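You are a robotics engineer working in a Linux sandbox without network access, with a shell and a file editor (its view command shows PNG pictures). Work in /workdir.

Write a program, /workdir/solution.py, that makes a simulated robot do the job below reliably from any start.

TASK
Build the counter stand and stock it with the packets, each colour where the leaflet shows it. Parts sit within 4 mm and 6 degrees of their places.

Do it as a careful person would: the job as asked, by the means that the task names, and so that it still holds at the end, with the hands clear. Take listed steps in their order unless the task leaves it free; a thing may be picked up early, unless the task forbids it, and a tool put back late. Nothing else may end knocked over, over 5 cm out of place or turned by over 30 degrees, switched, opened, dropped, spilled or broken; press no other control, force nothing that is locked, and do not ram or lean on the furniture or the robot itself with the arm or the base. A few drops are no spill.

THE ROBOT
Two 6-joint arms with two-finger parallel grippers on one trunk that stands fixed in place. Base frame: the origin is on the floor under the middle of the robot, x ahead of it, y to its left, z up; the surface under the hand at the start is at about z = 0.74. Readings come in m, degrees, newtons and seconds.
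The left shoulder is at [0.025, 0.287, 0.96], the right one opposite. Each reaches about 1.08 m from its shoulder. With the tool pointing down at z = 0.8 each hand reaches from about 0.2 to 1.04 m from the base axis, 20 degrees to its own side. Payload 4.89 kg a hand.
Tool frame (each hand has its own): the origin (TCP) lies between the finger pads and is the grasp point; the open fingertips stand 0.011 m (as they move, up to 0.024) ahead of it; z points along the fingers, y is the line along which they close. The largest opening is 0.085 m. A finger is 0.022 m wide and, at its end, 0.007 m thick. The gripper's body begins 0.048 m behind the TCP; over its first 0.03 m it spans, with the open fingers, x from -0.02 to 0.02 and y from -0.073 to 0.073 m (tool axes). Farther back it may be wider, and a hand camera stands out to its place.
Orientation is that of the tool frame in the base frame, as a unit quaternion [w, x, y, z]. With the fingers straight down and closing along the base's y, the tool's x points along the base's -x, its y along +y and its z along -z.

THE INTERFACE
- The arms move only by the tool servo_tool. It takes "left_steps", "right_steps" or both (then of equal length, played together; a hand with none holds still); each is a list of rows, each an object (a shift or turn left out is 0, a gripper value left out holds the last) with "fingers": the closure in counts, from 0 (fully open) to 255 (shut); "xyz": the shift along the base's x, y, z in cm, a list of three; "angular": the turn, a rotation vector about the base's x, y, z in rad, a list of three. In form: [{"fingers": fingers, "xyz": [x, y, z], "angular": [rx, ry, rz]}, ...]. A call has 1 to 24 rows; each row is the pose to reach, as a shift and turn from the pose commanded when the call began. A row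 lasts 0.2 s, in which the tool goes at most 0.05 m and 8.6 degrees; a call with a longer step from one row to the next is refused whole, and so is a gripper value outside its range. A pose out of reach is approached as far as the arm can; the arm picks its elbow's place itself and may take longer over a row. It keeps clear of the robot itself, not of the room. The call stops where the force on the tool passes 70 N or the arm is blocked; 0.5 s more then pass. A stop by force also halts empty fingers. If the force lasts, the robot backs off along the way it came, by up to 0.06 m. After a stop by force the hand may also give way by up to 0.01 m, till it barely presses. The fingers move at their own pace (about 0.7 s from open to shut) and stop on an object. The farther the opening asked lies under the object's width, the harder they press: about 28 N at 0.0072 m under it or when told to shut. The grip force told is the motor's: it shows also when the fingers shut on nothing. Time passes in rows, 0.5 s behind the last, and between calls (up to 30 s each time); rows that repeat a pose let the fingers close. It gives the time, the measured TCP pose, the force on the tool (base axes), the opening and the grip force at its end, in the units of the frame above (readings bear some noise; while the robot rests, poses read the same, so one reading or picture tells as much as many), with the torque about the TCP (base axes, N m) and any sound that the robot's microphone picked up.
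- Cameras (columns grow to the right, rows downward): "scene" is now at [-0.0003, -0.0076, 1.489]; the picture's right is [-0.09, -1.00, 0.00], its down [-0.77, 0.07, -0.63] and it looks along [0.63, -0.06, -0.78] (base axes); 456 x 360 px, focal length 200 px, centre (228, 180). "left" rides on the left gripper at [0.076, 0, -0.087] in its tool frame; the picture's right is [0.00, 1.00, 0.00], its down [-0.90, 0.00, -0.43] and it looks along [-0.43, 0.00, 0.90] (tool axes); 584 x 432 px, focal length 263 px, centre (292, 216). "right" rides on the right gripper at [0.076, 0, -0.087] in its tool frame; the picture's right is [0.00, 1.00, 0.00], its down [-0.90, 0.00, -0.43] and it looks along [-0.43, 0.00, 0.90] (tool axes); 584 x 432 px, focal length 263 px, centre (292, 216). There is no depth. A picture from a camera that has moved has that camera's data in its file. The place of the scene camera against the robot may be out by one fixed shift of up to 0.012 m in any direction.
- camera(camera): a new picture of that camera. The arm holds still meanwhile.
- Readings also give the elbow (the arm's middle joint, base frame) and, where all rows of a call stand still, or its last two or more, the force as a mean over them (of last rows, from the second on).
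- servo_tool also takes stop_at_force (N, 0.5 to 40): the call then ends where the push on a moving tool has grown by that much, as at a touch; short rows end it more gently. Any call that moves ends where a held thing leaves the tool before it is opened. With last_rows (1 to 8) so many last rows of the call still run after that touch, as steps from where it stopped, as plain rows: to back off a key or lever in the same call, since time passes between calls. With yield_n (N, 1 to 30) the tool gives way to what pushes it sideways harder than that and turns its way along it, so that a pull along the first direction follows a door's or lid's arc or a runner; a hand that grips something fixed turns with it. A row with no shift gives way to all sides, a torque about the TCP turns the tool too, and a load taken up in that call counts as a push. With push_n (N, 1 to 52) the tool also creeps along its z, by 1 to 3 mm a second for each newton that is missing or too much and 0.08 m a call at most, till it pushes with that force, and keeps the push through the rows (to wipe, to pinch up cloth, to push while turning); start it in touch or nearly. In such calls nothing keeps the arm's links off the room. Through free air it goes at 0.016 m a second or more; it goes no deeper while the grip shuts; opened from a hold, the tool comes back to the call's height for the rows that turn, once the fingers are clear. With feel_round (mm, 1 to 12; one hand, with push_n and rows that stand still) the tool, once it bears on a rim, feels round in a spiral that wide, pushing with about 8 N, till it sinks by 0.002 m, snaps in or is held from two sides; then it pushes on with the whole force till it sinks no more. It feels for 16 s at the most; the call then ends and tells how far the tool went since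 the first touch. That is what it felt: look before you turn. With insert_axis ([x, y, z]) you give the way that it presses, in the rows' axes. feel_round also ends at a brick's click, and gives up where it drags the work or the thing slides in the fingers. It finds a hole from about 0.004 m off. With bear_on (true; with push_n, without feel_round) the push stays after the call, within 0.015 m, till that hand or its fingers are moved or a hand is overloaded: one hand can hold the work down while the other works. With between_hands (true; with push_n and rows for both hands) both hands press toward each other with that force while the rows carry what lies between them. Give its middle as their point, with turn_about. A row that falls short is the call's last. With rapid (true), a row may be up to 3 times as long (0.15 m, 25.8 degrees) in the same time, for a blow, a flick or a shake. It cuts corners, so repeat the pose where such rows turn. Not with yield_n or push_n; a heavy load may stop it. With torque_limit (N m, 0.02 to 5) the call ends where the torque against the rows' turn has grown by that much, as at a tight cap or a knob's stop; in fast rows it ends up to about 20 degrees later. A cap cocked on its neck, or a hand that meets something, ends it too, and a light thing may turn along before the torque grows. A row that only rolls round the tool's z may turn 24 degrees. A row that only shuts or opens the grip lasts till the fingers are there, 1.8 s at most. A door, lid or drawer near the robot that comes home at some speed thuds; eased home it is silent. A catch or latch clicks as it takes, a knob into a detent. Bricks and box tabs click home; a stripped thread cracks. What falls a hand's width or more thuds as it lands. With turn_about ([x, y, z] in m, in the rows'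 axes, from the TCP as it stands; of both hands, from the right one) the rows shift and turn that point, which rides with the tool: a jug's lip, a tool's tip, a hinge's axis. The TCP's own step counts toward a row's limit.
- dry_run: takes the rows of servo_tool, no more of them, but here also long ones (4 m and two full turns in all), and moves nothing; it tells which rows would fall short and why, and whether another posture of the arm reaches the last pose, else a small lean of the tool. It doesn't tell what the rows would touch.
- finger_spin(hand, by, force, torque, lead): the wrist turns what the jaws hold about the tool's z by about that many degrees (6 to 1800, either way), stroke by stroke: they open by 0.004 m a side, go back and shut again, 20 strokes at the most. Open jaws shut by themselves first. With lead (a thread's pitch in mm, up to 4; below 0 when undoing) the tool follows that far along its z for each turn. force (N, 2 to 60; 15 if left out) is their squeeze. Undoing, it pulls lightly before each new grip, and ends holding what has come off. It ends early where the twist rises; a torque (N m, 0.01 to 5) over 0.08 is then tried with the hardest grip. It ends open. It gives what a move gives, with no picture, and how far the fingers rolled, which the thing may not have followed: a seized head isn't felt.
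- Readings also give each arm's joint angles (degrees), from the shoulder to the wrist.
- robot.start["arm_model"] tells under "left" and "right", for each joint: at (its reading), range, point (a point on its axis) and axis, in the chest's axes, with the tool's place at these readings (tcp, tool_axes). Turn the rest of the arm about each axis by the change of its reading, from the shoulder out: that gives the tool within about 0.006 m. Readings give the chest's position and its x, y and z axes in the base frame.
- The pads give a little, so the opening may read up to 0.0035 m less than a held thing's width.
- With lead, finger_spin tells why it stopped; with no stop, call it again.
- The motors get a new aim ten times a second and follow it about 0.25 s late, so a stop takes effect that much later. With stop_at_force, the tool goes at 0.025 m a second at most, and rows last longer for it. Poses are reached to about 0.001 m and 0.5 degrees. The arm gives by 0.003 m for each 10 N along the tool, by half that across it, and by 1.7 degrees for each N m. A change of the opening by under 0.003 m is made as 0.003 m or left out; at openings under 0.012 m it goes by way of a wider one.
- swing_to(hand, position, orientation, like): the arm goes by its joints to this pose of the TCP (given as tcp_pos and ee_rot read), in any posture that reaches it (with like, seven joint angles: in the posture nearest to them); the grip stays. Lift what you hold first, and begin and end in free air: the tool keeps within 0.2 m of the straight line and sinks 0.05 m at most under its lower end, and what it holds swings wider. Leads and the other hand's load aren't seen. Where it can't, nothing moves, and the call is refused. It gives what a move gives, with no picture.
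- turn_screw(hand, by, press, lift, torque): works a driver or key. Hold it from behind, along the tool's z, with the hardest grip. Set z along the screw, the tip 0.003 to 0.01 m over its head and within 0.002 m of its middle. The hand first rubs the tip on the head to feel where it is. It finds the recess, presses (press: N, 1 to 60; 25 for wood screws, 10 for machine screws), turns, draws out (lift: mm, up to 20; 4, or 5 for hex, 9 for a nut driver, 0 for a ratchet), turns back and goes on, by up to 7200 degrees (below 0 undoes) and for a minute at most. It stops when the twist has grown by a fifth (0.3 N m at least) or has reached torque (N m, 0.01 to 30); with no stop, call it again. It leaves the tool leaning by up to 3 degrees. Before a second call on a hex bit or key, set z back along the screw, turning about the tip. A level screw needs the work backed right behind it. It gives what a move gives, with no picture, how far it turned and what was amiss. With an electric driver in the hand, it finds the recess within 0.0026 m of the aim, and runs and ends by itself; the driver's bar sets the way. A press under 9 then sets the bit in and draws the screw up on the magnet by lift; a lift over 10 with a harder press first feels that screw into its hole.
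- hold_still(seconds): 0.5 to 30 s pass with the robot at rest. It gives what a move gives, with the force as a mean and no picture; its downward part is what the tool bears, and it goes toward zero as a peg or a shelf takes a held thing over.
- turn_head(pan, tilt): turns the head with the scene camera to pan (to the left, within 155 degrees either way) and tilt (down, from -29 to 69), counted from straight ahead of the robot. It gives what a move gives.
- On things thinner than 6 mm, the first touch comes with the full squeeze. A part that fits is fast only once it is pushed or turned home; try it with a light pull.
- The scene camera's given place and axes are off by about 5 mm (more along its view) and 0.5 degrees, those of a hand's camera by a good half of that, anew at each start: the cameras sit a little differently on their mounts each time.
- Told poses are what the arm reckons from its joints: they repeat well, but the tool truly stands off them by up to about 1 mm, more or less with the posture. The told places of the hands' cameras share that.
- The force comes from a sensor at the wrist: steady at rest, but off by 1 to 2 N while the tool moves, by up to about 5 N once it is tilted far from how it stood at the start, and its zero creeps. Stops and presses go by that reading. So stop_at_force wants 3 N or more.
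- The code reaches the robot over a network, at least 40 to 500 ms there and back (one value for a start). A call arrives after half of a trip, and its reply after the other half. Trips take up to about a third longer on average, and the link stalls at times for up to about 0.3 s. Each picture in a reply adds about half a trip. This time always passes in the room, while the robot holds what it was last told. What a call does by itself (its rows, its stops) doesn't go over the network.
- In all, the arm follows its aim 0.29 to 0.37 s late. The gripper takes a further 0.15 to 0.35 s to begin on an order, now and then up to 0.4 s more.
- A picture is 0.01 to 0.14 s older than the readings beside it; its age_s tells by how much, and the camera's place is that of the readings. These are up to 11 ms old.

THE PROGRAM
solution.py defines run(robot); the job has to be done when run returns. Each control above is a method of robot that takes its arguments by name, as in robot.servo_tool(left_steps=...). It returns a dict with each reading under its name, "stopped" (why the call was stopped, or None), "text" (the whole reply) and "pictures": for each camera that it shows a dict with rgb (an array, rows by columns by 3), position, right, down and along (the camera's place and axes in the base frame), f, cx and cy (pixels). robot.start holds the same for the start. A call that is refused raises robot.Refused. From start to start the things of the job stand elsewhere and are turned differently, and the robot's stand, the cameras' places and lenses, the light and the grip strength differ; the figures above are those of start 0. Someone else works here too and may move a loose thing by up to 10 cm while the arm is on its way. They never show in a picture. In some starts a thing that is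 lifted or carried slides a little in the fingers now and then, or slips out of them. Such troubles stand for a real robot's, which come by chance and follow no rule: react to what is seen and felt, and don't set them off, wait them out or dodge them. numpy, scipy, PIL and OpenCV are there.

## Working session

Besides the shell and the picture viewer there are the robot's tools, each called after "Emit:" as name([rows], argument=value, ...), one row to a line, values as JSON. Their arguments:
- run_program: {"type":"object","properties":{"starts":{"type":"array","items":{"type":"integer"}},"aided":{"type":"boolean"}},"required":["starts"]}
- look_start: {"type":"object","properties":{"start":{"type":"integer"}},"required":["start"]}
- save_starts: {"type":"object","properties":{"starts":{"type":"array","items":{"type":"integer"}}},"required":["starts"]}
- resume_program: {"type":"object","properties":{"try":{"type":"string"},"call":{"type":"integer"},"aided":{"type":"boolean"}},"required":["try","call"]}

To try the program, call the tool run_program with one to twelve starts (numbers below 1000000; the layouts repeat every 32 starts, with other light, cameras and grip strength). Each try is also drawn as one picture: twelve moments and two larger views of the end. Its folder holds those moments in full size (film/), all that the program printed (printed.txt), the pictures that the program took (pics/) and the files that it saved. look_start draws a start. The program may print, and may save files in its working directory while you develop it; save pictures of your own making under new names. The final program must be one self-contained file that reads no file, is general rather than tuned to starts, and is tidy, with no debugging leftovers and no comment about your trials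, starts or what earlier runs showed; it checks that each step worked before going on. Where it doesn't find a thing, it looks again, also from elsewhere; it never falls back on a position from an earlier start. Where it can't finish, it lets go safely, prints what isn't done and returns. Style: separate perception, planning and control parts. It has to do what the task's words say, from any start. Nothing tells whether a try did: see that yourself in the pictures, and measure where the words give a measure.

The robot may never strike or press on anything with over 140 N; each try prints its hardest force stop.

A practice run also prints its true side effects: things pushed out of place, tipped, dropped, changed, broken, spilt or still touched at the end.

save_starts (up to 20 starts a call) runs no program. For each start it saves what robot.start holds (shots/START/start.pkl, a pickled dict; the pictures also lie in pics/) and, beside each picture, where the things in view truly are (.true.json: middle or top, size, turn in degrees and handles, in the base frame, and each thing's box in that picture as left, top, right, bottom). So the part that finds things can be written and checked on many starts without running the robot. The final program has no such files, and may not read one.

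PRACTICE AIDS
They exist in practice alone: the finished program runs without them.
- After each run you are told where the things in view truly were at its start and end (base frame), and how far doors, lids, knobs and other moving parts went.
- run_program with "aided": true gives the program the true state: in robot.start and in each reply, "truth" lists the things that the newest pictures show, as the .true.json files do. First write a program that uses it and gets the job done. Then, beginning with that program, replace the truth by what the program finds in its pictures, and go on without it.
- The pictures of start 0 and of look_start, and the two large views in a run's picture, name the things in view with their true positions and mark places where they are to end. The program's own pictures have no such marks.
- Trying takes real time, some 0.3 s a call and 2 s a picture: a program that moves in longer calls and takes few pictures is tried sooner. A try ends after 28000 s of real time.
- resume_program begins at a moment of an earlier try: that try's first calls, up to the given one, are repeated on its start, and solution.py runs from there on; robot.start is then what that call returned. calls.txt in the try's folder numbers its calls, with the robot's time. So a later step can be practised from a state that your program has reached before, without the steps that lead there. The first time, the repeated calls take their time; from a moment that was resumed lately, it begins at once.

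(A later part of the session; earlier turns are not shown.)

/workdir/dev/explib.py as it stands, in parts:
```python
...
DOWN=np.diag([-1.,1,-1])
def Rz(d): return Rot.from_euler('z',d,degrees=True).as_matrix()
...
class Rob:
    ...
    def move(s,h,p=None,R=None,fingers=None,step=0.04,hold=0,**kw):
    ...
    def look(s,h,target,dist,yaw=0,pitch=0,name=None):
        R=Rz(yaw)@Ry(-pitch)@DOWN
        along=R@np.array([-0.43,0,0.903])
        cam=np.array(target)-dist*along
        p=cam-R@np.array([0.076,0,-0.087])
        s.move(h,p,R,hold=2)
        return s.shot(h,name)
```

Emit:
run_program(starts=[0], aided=true)

```text
start 0: the program ran to its end; ended at 44 s after 28 calls; force stops 0; side effects: none; picture: runs/004_start0/film.png
truly, at the start (base frame, m): stand base middle [0.655, -0.115, 0.761], turned -90.0 degrees; stepped side middle [0.629, 0.338, 0.791], turned -93.0 degrees; pocket shelf middle [0.682, 0.211, 0.751], turned -3.0 degrees; sign post middle [0.779, 0.329, 0.81], turned -93.0 degrees; stepped side middle [0.627, 0.298, 0.791], turned -93.0 degrees; pocket shelf middle [0.676, 0.108, 0.751], turned -3.0 degrees; sign post middle [0.777, 0.289, 0.81], turned -93.0 degrees; header sign middle [0.805, -0.415, 0.774], turned -90.0 degrees; shop packet middle [0.566, -0.396, 0.753], turned -75.0 degrees; shop packet middle [0.729, -0.33, 0.753], turned -90.0 degrees; shop packet middle [0.386, -0.392, 0.749], turned -100.0 degrees; shop packet middle [0.647, -0.5, 0.753], turned -95.0 degrees; shop packet middle [0.479, -0.327, 0.749], turned -1.0 degrees; shop packet middle [0.647, -0.415, 0.753], turned -85.0 degrees; shop packet middle [0.729, -0.5, 0.753], turned -95.0 degrees; shop packet middle [0.647, -0.33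, 0.753], turned -90.0 degrees
truly, at the end (base frame, m): stand base middle [0.655, -0.115, 0.761], turned -90.0 degrees; stepped side middle [0.629, 0.338, 0.791], turned -93.0 degrees; pocket shelf middle [0.682, 0.211, 0.751], turned -3.0 degrees; sign post middle [0.779, 0.329, 0.81], turned -93.0 degrees; stepped side middle [0.627, 0.298, 0.791], turned -93.0 degrees; pocket shelf middle [0.676, 0.108, 0.751], turned -3.0 degrees; sign post middle [0.777, 0.289, 0.81], turned -93.0 degrees; header sign middle [0.805, -0.415, 0.774], turned -90.0 degrees; shop packet middle [0.566, -0.396, 0.753], turned -75.0 degrees; shop packet middle [0.729, -0.33, 0.753], turned -90.0 degrees; shop packet middle [0.386, -0.392, 0.749], turned -100.0 degrees; shop packet middle [0.647, -0.5, 0.753], turned -95.0 degrees; shop packet middle [0.479, -0.327, 0.749], turned -1.0 degrees; shop packet middle [0.647, -0.415, 0.753], turned -85.0 degrees; shop packet middle [0.729, -0.5, 0.753], turned -95.0 degrees; shop packet middle [0.647, -0.33, 0.753], turned -90.0 degrees
['Refused', 'start']
right at [ 0.6    -0.4148  1.0496] err [ 0.   0.2 -0.4] 0.11 F [0.2, -0.5, -0.2] w 0.0852 pics []
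t: 1.2
left_tcp_pos: [0.5385, 0.1541, 1.0278]
left_ee_rot: [0.001, 0.0, 1.0, -0.001]
left_force: [0.0, -0.1, 0.1]
left_ft_torque: [0.01, -0.01, 0.0]
left_width: 0.0852
left_finger_force: 0.0
left_joint angles: [14.9, 7.4, 0.0, 99.2, 106.6, 90.0, 14.9]
left_elbow: [0.1109, 0.3988, 1.381]
right_tcp_pos: [0.6, -0.4148, 1.0496]
right_ee_rot: [-0.001, 0.0, 1.0, 0.0]
right_force: [0.2, -0.5, -0.2]
right_ft_torque: [0.07, 0.03, 0.02]
right_width: 0.0852
right_finger_force: 0.0
right_joint angles: [-13.8, 5.7, 0.0, 97.8, 103.4, 90.0, -13.9]
right_elbow: [0.1031, -0.4231, 1.383]
right joints allow a turn about the tool's z of: [180.0, -160.0]
chest position: [-0.0, -0.0, 0.9599]
chest axes: [[1.0, 0.0, 0.0], [0.0, 1.0, -0.0001], [0.0, 0.0001, 1.0]]
head pan, tilt: [-5.1, 50.9]
right at [ 0.7508 -0.4151  1.0205] err [-0.3 -0.1  0.3] 0.12 F [-0.4, 1.1, 0.1] w 0.0852 pics []
right at [ 0.8383 -0.3498  1.0407] err [ 0.2  0.2 -0.2] 0.12 F [-0.6, 0.8, 0.7] w 0.0852 pics []
right at [ 0.8383 -0.4805  1.0404] err [ 0.2 -0.5 -0.5] 0.12 F [-0.7, 1.4, 0.5] w 0.0852 pics []
right at [ 0.8182 -0.48    0.9205] err [ 0.1  0.  -0.4] 0.12 F [-0.6, 0.7, 0.7] w 0.0852 pics []
right at [ 0.8179 -0.3497  0.9208] err [-0.2  0.3 -0.1] 0.12 F [-0.6, 0.6, 0.5] w 0.0852 pics []
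right at [ 0.6    -0.4147  0.9991] err [ 0.   0.3 -0.9] 0.2 F [0.2, 0.1, 0.3] w 0.0852 pics []
right at [ 0.8065 -0.4149  0.9129] err [ 0.4  0.1 -0.3] 0.25 F [-0.1, -0.6, -0.7] w 0.0852 pics []
right at [ 0.6367 -0.415   0.8436] err [-0.3  0.   0. ] 0.16 F [0.2, -0.1, -0.2] w 0.0852 pics []
right at [ 0.6841 -0.1149  0.9488] err [-0.6  0.1 -0.3] 0.18 F [-0.4, -1.3, -1.1] w 0.0852 pics []
right at [ 0.5883 -0.1152  0.8854] err [-0.4 -0.2 -0.5] 0.21 F [-0.3, 0.4, 0.0] w 0.0852 pics []
left at [0.7095 0.1603 0.8891] err [-0.6  0.3  0. ] 0.18 F [0.0, -0.4, -0.6] w 0.0852 pics []
left at [0.6334 0.1605 0.8534] err [0.3 0.5 0.4] 0.21 F [-0.4, 0.1, 0.1] w 0.0852 pics []
left at [0.6797 0.32   0.9394] err [-0.4  0.   0.3] 0.23 F [0.4, -0.1, -0.5] w 0.0852 pics []
left at [0.6598 0.213  0.9122] err [-0.2  0.2 -0.2] 0.16 F [-1.2, -0.3, -0.1] w 0.0852 pics []
taken
```

```bash
cd /workdir; ls runs/004_start0 runs/004_start0/*/; cat runs/004_start0/calls.txt | cut -c1-200; cat > dev/up.py <<'E'
import sys,pickle,cv2,numpy as np
# up.py out scale rot files...
out,sc,rot=sys.argv[1],float(sys.argv[2]),int(sys.argv[3])
ims=[]
for f in sys.argv[4:]:
    im=pickle.load(open(f,'rb'))['rgb'][:,:,::-1] if f.endswith('pkl') else cv2.imread(f)
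    if rot: im=im[::-1,::-1]
    ims.append(cv2.resize(np.ascontiguousarray(im),None,fx=sc,fy=sc,interpolation=cv2.INTER_CUBIC))
n=len(ims); c=1 if n==1 else (2 if n<=4 else 3 if n<=9 else 4)
h=max(i.shape[0] for i in ims); w=max(i.shape[1] for i in ims)
M=np.zeros((h*((n+c-1)//c),w*c,3),np.uint8)
for i,im in enumerate(ims): M[i//c*h:i//c*h+im.shape[0],i%c*w:i%c*w+im.shape[1]]=im
cv2.imwrite(out,M)
E
python3 dev/up.py dev/a.png 2.5 1 runs/004_start0/shot_00*; python3 dev/up.py dev/b.png 1.6 1 runs/004_start0/shot_0[1-4]*
```

```text
runs/004_start0:
calls.txt
film
film.png
pics
printed.txt
shot_00_right.pkl
shot_01_right.pkl
shot_02_right.pkl
shot_03_right.pkl
shot_04_right.pkl
shot_05_right.pkl
shot_06_right.pkl
shot_07_right.pkl
shot_08_right.pkl
shot_09_left.pkl
shot_10_left.pkl
shot_11_left.pkl
shot_12_left.pkl
solution.py

runs/004_start0/film/:
00_0s.png
01_6s.png
02_6s.png
03_11s.png
04_17s.png
05_22s.png
06_22s.png
07_29s.png
08_35s.png
09_43s.png
10_43s.png
11_44s.png

runs/004_start0/pics/:
000_left.json
000_left.png
000_right.json
000_right.png
000_scene.json
000_scene.png
003_right.json
003_right.png
006_right.json
006_right.png
008_right.json
008_right.png
011_right.json
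011_right.png
013_right.json
013_right.png
017_right.json
017_right.png
020_right.json
020_right.png
022_right.json
022_right.png
025_right.json
025_right.png
027_left.json
027_left.png
030_left.json
030_left.png
032_left.json
032_left.png
035_left.json
035_left.png
1 1.2 s servo_tool
2 3.6 s servo_tool
3 3.9 s camera
4 6.0 s servo_tool
5 6.5 s camera
6 8.8 s servo_tool
7 9.2 s camera
8 11.5 s servo_tool
9 11.8 s camera
10 14.1 s servo_tool
11 14.4 s camera
12 17.0 s servo_tool
13 19.5 s servo_tool
14 19.9 s camera
15 22.4 s servo_tool
16 22.7 s camera
17 26.0 s servo_tool
18 26.3 s camera
19 29.1 s servo_tool
20 29.4 s camera
21 32.1 s servo_tool
22 32.5 s camera
23 35.2 s servo_tool
24 35.5 s camera
25 38.2 s servo_tool
26 38.6 s camera
27 42.7 s servo_tool
28 43.2 s camera
```

View /workdir/dev/a.png

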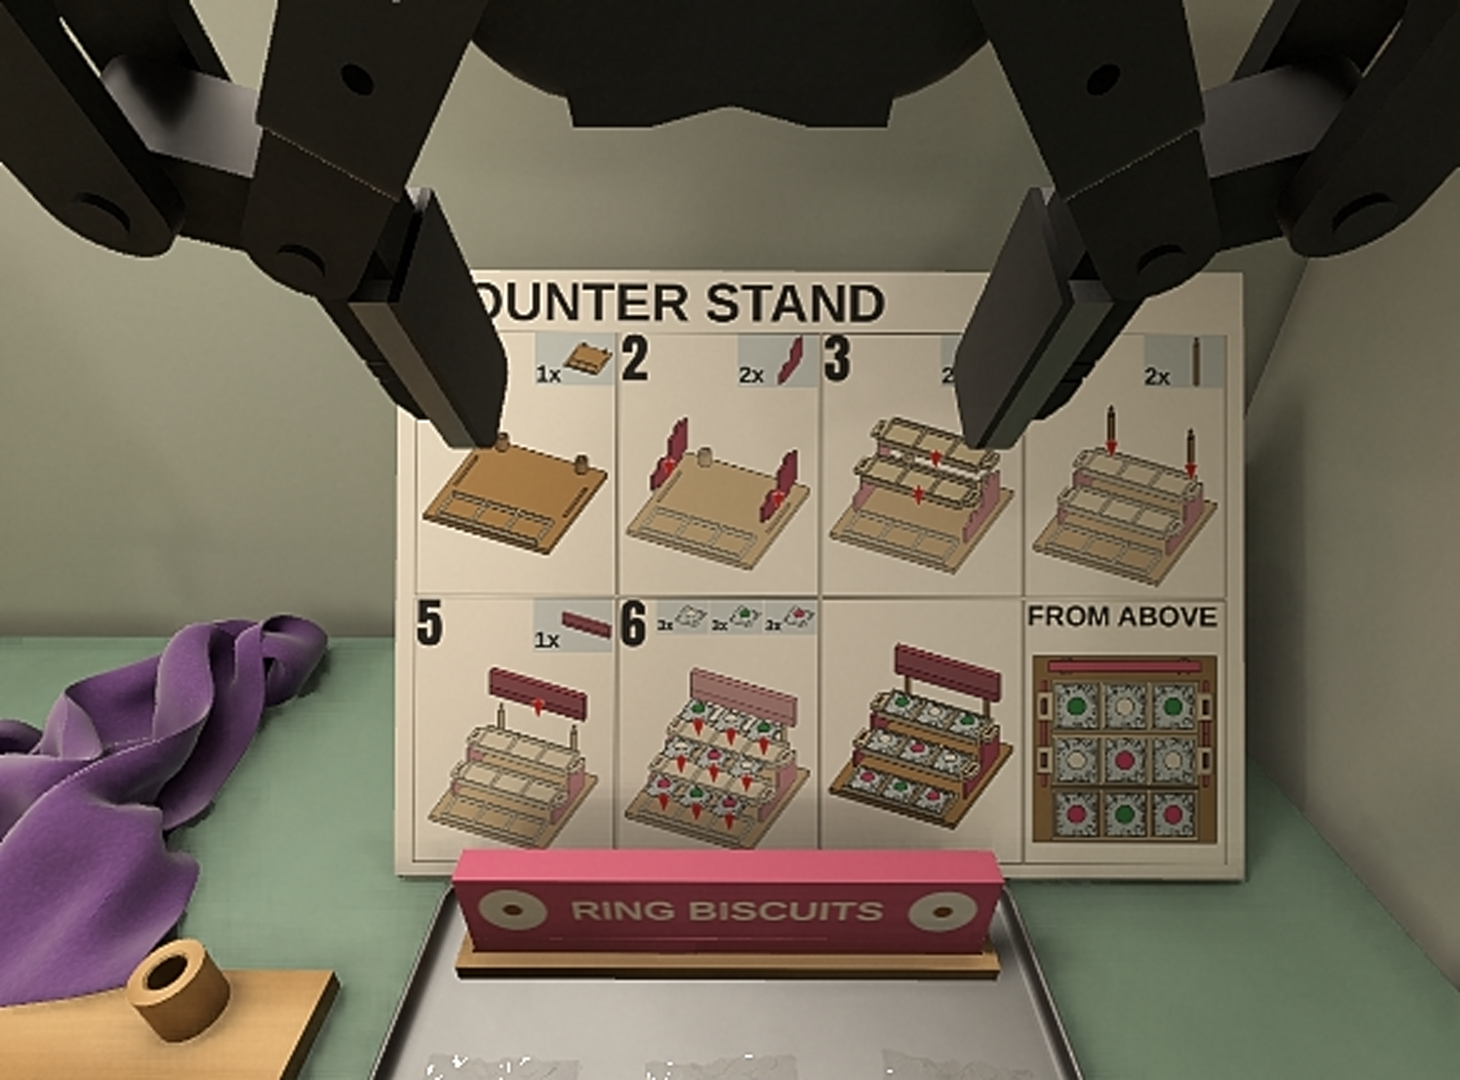

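View /workdir/dev/b.png

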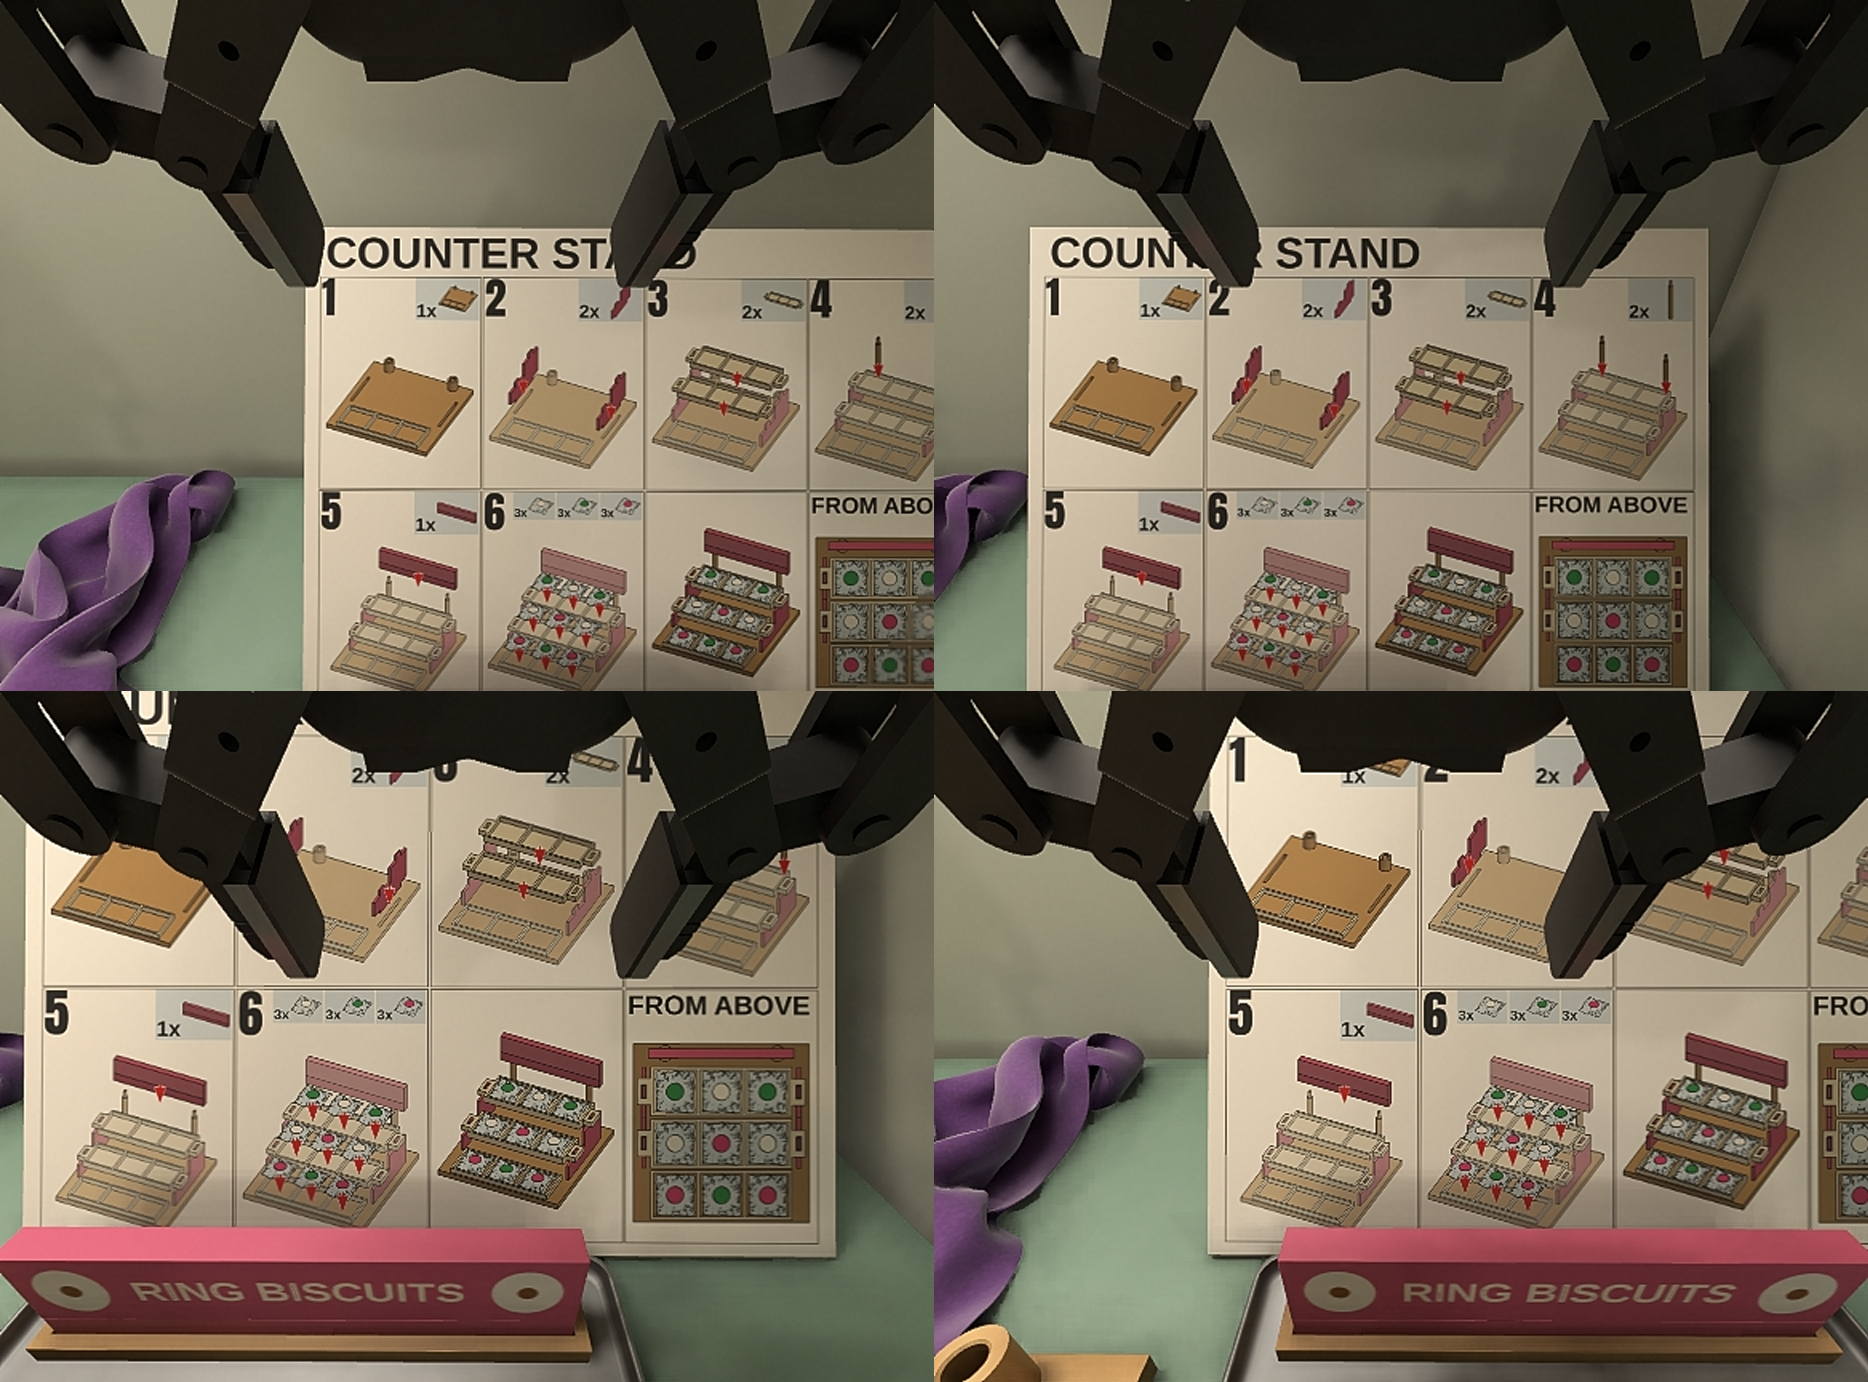

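View /workdir/runs/004_start0/film.png

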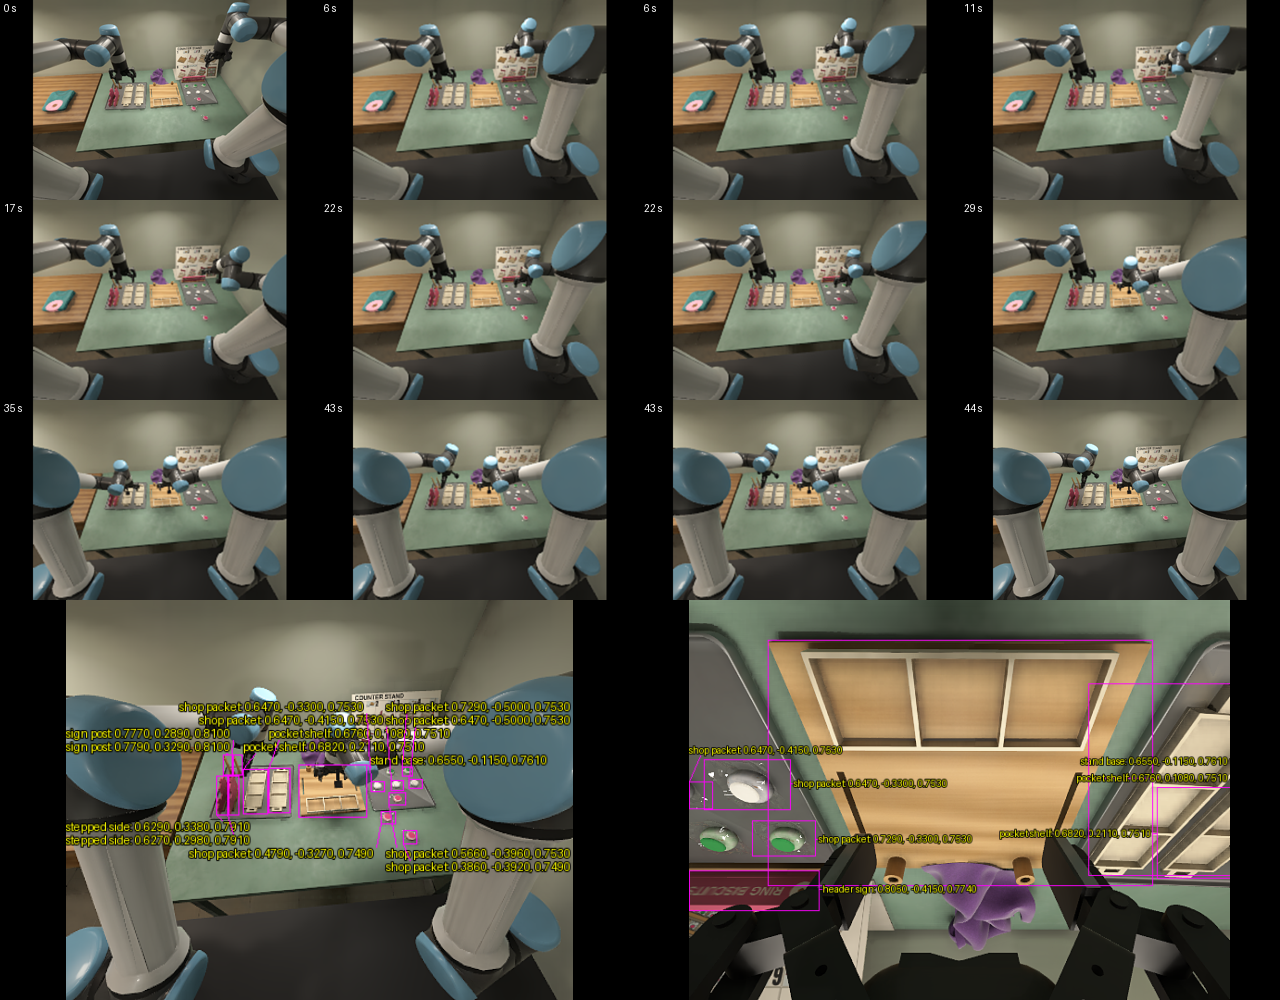

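```bash
cd /workdir; python3 dev/up.py dev/a.png 1.6 1 runs/004_start0/shot_0[5-8]*; python3 dev/up.py dev/b.png 1.6 1 runs/004_start0/shot_09* runs/004_start0/shot_1*
```

```text
(no output)
```

View /workdir/dev/a.png

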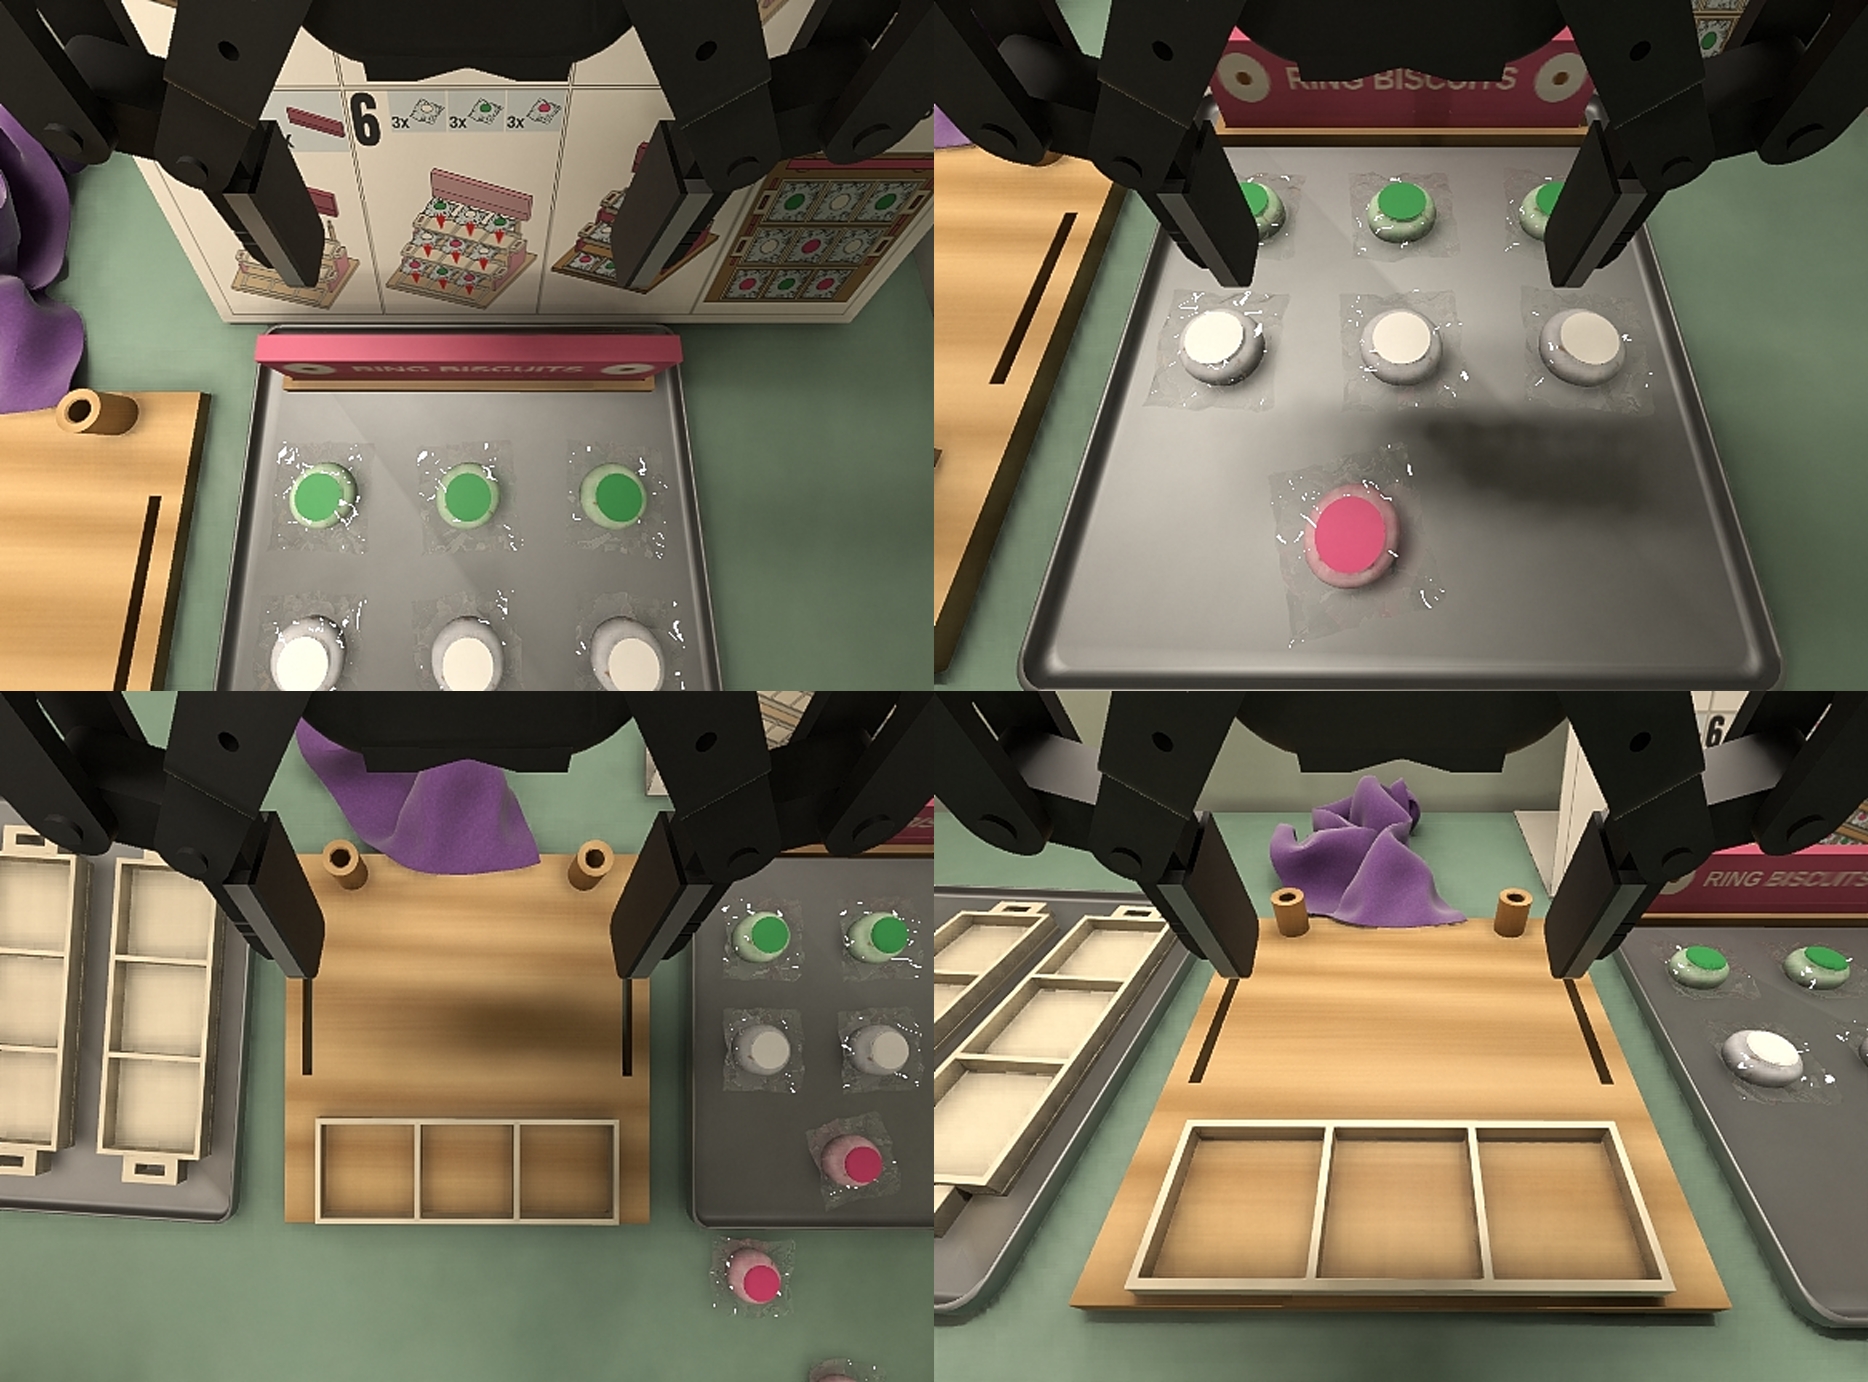

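View /workdir/dev/b.png

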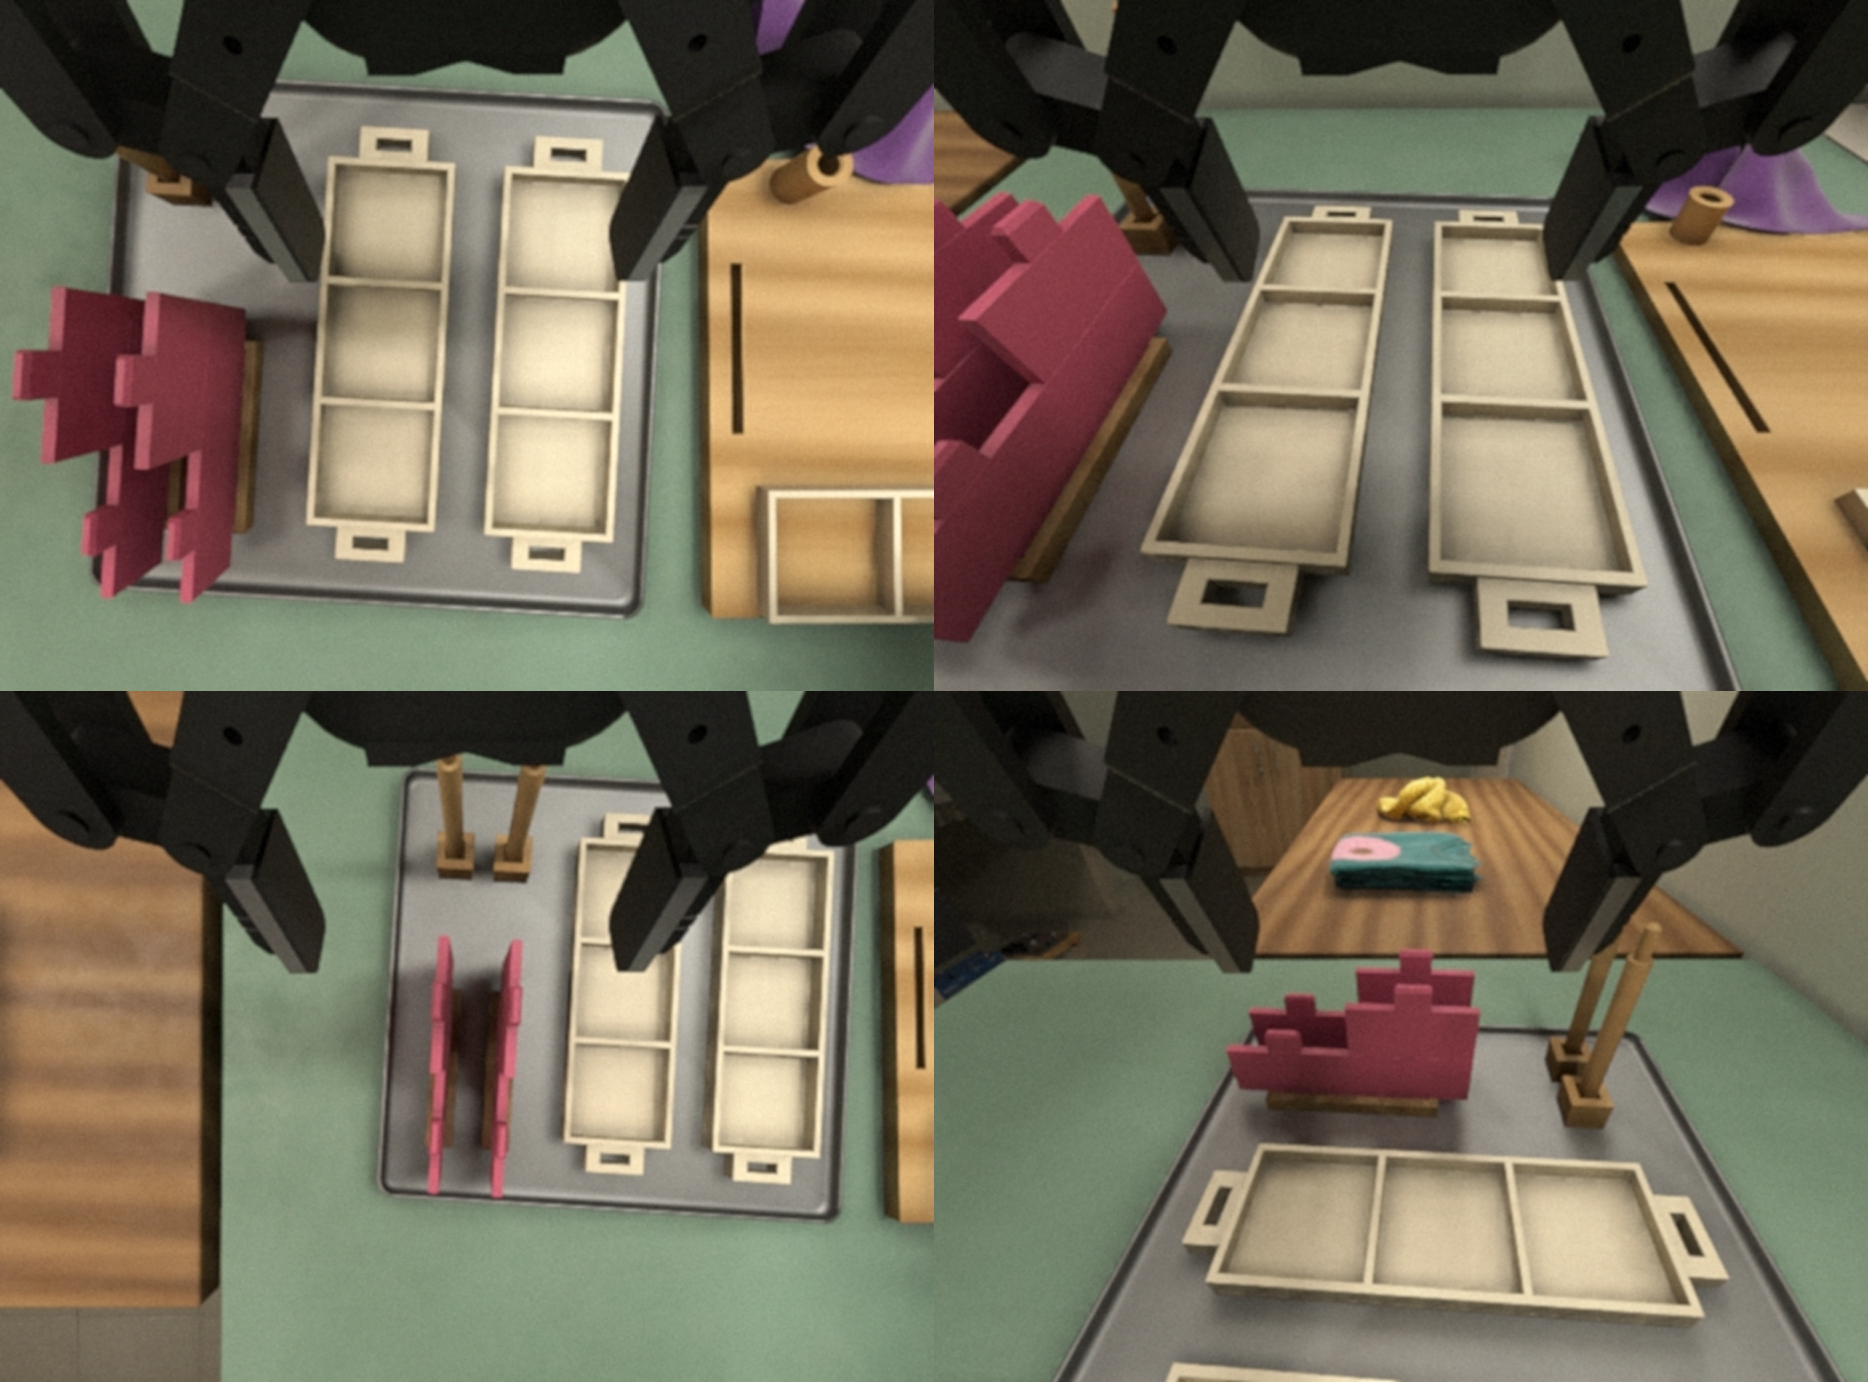

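```bash
cd /workdir; cat dev/explib.py > solution.py; cat >> solution.py <<'E'
def run(robot):
    r=Rob(robot)
    r.move('left',[0.45,0.55,1.05])
    B=[0.655,-0.115,0.76]
    for yaw,pitch,d in [(0,-25,0.24),(0,0,0.26),(0,25,0.26),(90,0,0.26),(90,-25,0.24),(-90,0,0.26),(-90,-25,0.24),(-140,-10,0.25),(45,20,0.24),(-45,20,0.24)]:
        r.look('right',B,d,yaw=yaw,pitch=pitch)
    r.look('right',[0.68,-0.23,0.752],0.17,pitch=-25)
    r.look('right',[0.77,-0.20,0.78],0.17,pitch=-25)
    r.look('right',[0.76,-0.20,0.77],0.16,pitch=25)
    r.look('right',[0.55,-0.18,0.76],0.16,pitch=-25)
    r.move('right',[0.6,-0.1,0.98],DOWN)
    S=[0.676,0.108,0.755]
    r.look('right',S,0.24,yaw=0,pitch=-25)
    r.look('right',S,0.2,yaw=90,pitch=-25)
    r.look('right',S,0.2,yaw=90,pitch=15)
    r.look('right',[0.57,0.11,0.755],0.16,yaw=0,pitch=-20)
    r.look('right',[0.57,0.11,0.755],0.16,yaw=0,pitch=20)
    r.move('right',[0.6,0.1,0.98],Rz(45)@DOWN)
    r.look('right',[0.63,0.298,0.79],0.2,yaw=90,pitch=25)
    r.look('right',[0.70,0.298,0.81],0.22,yaw=70,pitch=35)
    r.look('right',[0.777,0.289,0.83],0.2,yaw=70,pitch=35)
    r.move('right',[0.55,0.15,0.98],Rz(45)@DOWN)
    r.look('right',[0.63,0.298,0.80],0.22,yaw=30,pitch=15)
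    r.look('right',[0.63,0.298,0.80],0.22,yaw=0,pitch=15)
    r.move('right',[0.5,-0.3,1.0],DOWN)
    for yaw,pitch,d in [(0,-25,0.24),(-45,0,0.26),(-90,25,0.26),(-140,0,0.26),(-90,-25,0.24)]:
        if yaw==0: r.move('left',[0.55,0.1,1.02])
        r.look('left',B,d,yaw=yaw,pitch=pitch)
E
```

```text
(no output)
```

Emit:
run_program(starts=[0])

```text
start 0: the program ran to its end; ended at 105 s after 65 calls; force stops 0; side effects: none; picture: runs/005_start0/film.png
truly, at the start (base frame, m): stand base middle [0.655, -0.115, 0.761], turned -90.0 degrees; stepped side middle [0.629, 0.338, 0.791], turned -93.0 degrees; pocket shelf middle [0.682, 0.211, 0.751], turned -3.0 degrees; sign post middle [0.779, 0.329, 0.81], turned -93.0 degrees; stepped side middle [0.627, 0.298, 0.791], turned -93.0 degrees; pocket shelf middle [0.676, 0.108, 0.751], turned -3.0 degrees; sign post middle [0.777, 0.289, 0.81], turned -93.0 degrees; header sign middle [0.805, -0.415, 0.774], turned -90.0 degrees; shop packet middle [0.566, -0.396, 0.753], turned -75.0 degrees; shop packet middle [0.729, -0.33, 0.753], turned -90.0 degrees; shop packet middle [0.386, -0.392, 0.749], turned -100.0 degrees; shop packet middle [0.647, -0.5, 0.753], turned -95.0 degrees; shop packet middle [0.479, -0.327, 0.749], turned -1.0 degrees; shop packet middle [0.647, -0.415, 0.753], turned -85.0 degrees; shop packet middle [0.729, -0.5, 0.753], turned -95.0 degrees; shop packet middle [0.647, -0.33, 0.753], turned -90.0 degrees
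truly, at the end (base frame, m): stand base middle [0.655, -0.115, 0.761], turned -90.0 degrees; stepped side middle [0.629, 0.338, 0.791], turned -93.0 degrees; pocket shelf middle [0.682, 0.211, 0.751], turned -3.0 degrees; stepped side middle [0.627, 0.298, 0.791], turned -93.0 degrees; pocket shelf middle [0.676, 0.108, 0.751], turned -3.0 degrees; header sign middle [0.806, -0.416, 0.774], turned -90.0 degrees; shop packet middle [0.567, -0.395, 0.753], turned -75.0 degrees; shop packet middle [0.731, -0.33, 0.753], turned -90.0 degrees; shop packet middle [0.386, -0.392, 0.749], turned -100.0 degrees; shop packet middle [0.648, -0.499, 0.753], turned -95.0 degrees; shop packet middle [0.479, -0.327, 0.749], turned -1.0 degrees; shop packet middle [0.648, -0.414, 0.753], turned -85.0 degrees; shop packet middle [0.73, -0.5, 0.753], turned -95.0 degrees; shop packet middle [0.649, -0.329, 0.753], turned -90.0 degrees; shop packet middle [0.73, -0.415, 0.753], turned -85.0 degrees; napkin middle [0.908, -0.076, 0.761], its own corners [[1.015, -0.115, 0.741], [0.966, -0.013, 0.741], [0.942, -0.007, 0.741], [0.783, -0.168, 0.756]], 26% lying open
.4] w 0.0852 pics []
right at [ 0.7589 -0.2857  0.8386] err [ 48.2 -55.7  27.5] 120.35 F [-0.4, -1.7, 0.2] w 0.0852 pics []
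right at [ 0.7689 -0.2818  0.8406] err [-31.8 -81.8   1.5] 120.62 F [-0.3, -2.8, -3.3] w 0.0852 pics []
right at [ 0.7108 -0.2812  0.8263] err [-31.4 -81.2   1.2] 120.42 F [-0.2, -0.2, 0.1] w 0.0852 pics []
right at [ 0.5497 -0.2619  0.81  ] err [-31.1 -81.9   0.9] 120.8 F [0.5, -3.6, -3.0] w 0.0852 pics []
right at [ 0.5679 -0.1817  0.9809] err [-32.1 -81.7   0.9] 120.64 F [-0.8, -1.3, -1.8] w 0.0852 pics []
right at [0.6742 0.0267 0.885 ] err [-32.  -81.3   0.9] 120.77 F [-0.1, -3.8, -3.7] w 0.0852 pics []
right at [0.6736 0.0263 0.8838] err [  -2.4 -112.2   39.7] 162.77 F [0.0, -2.5, -3.3] w 0.0852 pics []
right at [ 0.6732 -0.0382  0.8832] err [  -2.8 -112.3   40.4] 163.05 F [0.5, -3.6, -4.5] w 0.0852 pics []
right at [ 0.6225 -0.0163  0.8602] err [  26.1 -126.3   53.6] 162.54 F [-0.3, -2.8, -3.0] w 0.0852 pics []
right at [ 0.5834 -0.0167  0.8652] err [  26.3 -126.7   53.7] 162.8 F [-0.2, -0.9, -2.0] w 0.0852 pics []
right at [ 0.626  -0.0263  1.0335] err [  26.  -126.3   53.5] 162.66 F [-0.8, -3.2, -4.0] w 0.0852 pics []
right at [0.6443 0.0692 0.9629] err [  14.3 -180.2   92.3] 179.71 F [0.3, -3.9, -4.0] w 0.0852 pics []
right at [0.6876 0.0438 0.9833] err [  14.7 -179.7   92.5] 179.65 F [-0.5, -3.2, -4.5] w 0.0852 pics []
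right at [0.7477 0.0482 0.9899] err [  -8.1 -182.7   89. ] 179.56 F [-0.6, -3.5, -3.4] w 0.0852 pics []
right at [ 0.5421 -0.0328  1.0693] err [  -7.9 -182.8   89.3] 179.46 F [-0.6, -2.4, -2.4] w 0.0852 pics []
right at [0.5805 0.0922 0.9924] err [  -8.9 -182.4   89.4] 179.85 F [-0.2, -1.9, -1.9] w 0.0852 pics []
right at [0.5811 0.0932 0.9923] err [  -2.  -204.8   89.3] 157.74 F [-1.6, -2.1, -2.2] w 0.0852 pics []
STOP stopped in row 16 (right hand): the arm was blocked (forearm on something outside); the commanded pose is now the measured one
left at [0.5498 0.0998 1.0202] err [-0.2 -0.2  0.2] 0.23 F [0.1, 0.1, 0.3] w 0.0852 pics []
left at [ 0.6829 -0.1125  0.8898] err [-2.3  2.5  0.7] 0.64 F [-0.3, -0.4, -1.4] w 0.0852 pics []
left at [ 0.6276 -0.087   0.9085] err [-2.1  2.7  0.7] 0.48 F [0.1, -0.4, 0.1] w 0.0852 pics []
left at [ 0.6529 -0.0174  0.8797] err [-2.1  2.7  0.9] 0.63 F [0.6, 0.9, -0.4] w 0.0852 pics []
left at [ 0.68   -0.089   0.9091] err [-2.4  3.   1.3] 0.81 F [-0.1, 0.3, -0.1] w 0.0852 pics []
left at [ 0.6528 -0.1426  0.8901] err [-2.2  2.6  1. ] 0.53 F [-0.9, 0.0, 0.2] w 0.0852 pics []
```

```bash
cd /workdir; head -12 runs/005_start0/printed.txt; python3 - <<'E'
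import pickle,glob
for f in sorted(glob.glob('/workdir/runs/005_start0/shot*'))[:12]:
    d=pickle.load(open(f,'rb')); print(f[-16:],d['reply']['right_joint angles'],d['reply']['right_tcp_pos'])
print(d['reply']['text'])
E
```

```text
left at [0.4501 0.5505 1.0494] err [ 0.1  0.5 -0.6] 0.16 F [-0.4, 0.0, -0.2] w 0.0852 pics []
right at [ 0.6847 -0.1148  0.8886] err [-0.5  0.2 -0.5] 0.26 F [-0.1, -1.6, -2.0] w 0.0852 pics []
right at [ 0.6193 -0.1153  0.9079] err [ 0.1 -0.3  0.1] 0.16 F [-0.1, 0.1, -0.2] w 0.0852 pics []
right at [ 0.5599 -0.1146  0.8785] err [-0.2  0.4 -0.3] 0.17 F [-0.1, 0.8, 0.4] w 0.0852 pics []
right at [ 0.655  -0.1503  0.9074] err [ 0.   0.5 -0.4] 0.2 F [0.0, -0.9, 0.1] w 0.0852 pics []
right at [ 0.655  -0.0847  0.889 ] err [ 0.   0.1 -0.1] 0.25 F [0.5, -0.2, -0.4] w 0.0852 pics []
right at [ 0.6552 -0.0792  0.9076] err [ 0.2  0.  -0.2] 0.26 F [-0.1, -0.2, -0.6] w 0.0852 pics []
right at [ 0.6556 -0.1448  0.8891] err [0.6 0.4 0. ] 0.17 F [-0.7, -0.5, -0.9] w 0.0852 pics []
right at [ 0.6604 -0.1106  0.9021] err [ 0.1 -0.1 -0. ] 0.1 F [0.5, 0.3, -0.3] w 0.0852 pics []
right at [ 0.6536 -0.1203  0.8983] err [48.  44.1 25.7] 152.73 F [0.2, -0.2, -0.9] w 0.0852 pics []
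right at [ 0.6538 -0.1211  0.8981] err [ 48.2 -55.5  25.5] 120.31 F [-0.1, -0.2, -0.4] w 0.0852 pics []
right at [ 0.7589 -0.2857  0.8386] err [ 48.2 -55.7  27.5] 120.35 F [-0.4, -1.7, 0.2] w 0.0852 pics []Traceback (most recent call last):
  File "<stdin>", line 3, in <module>
KeyError: 'right_joint angles'
```

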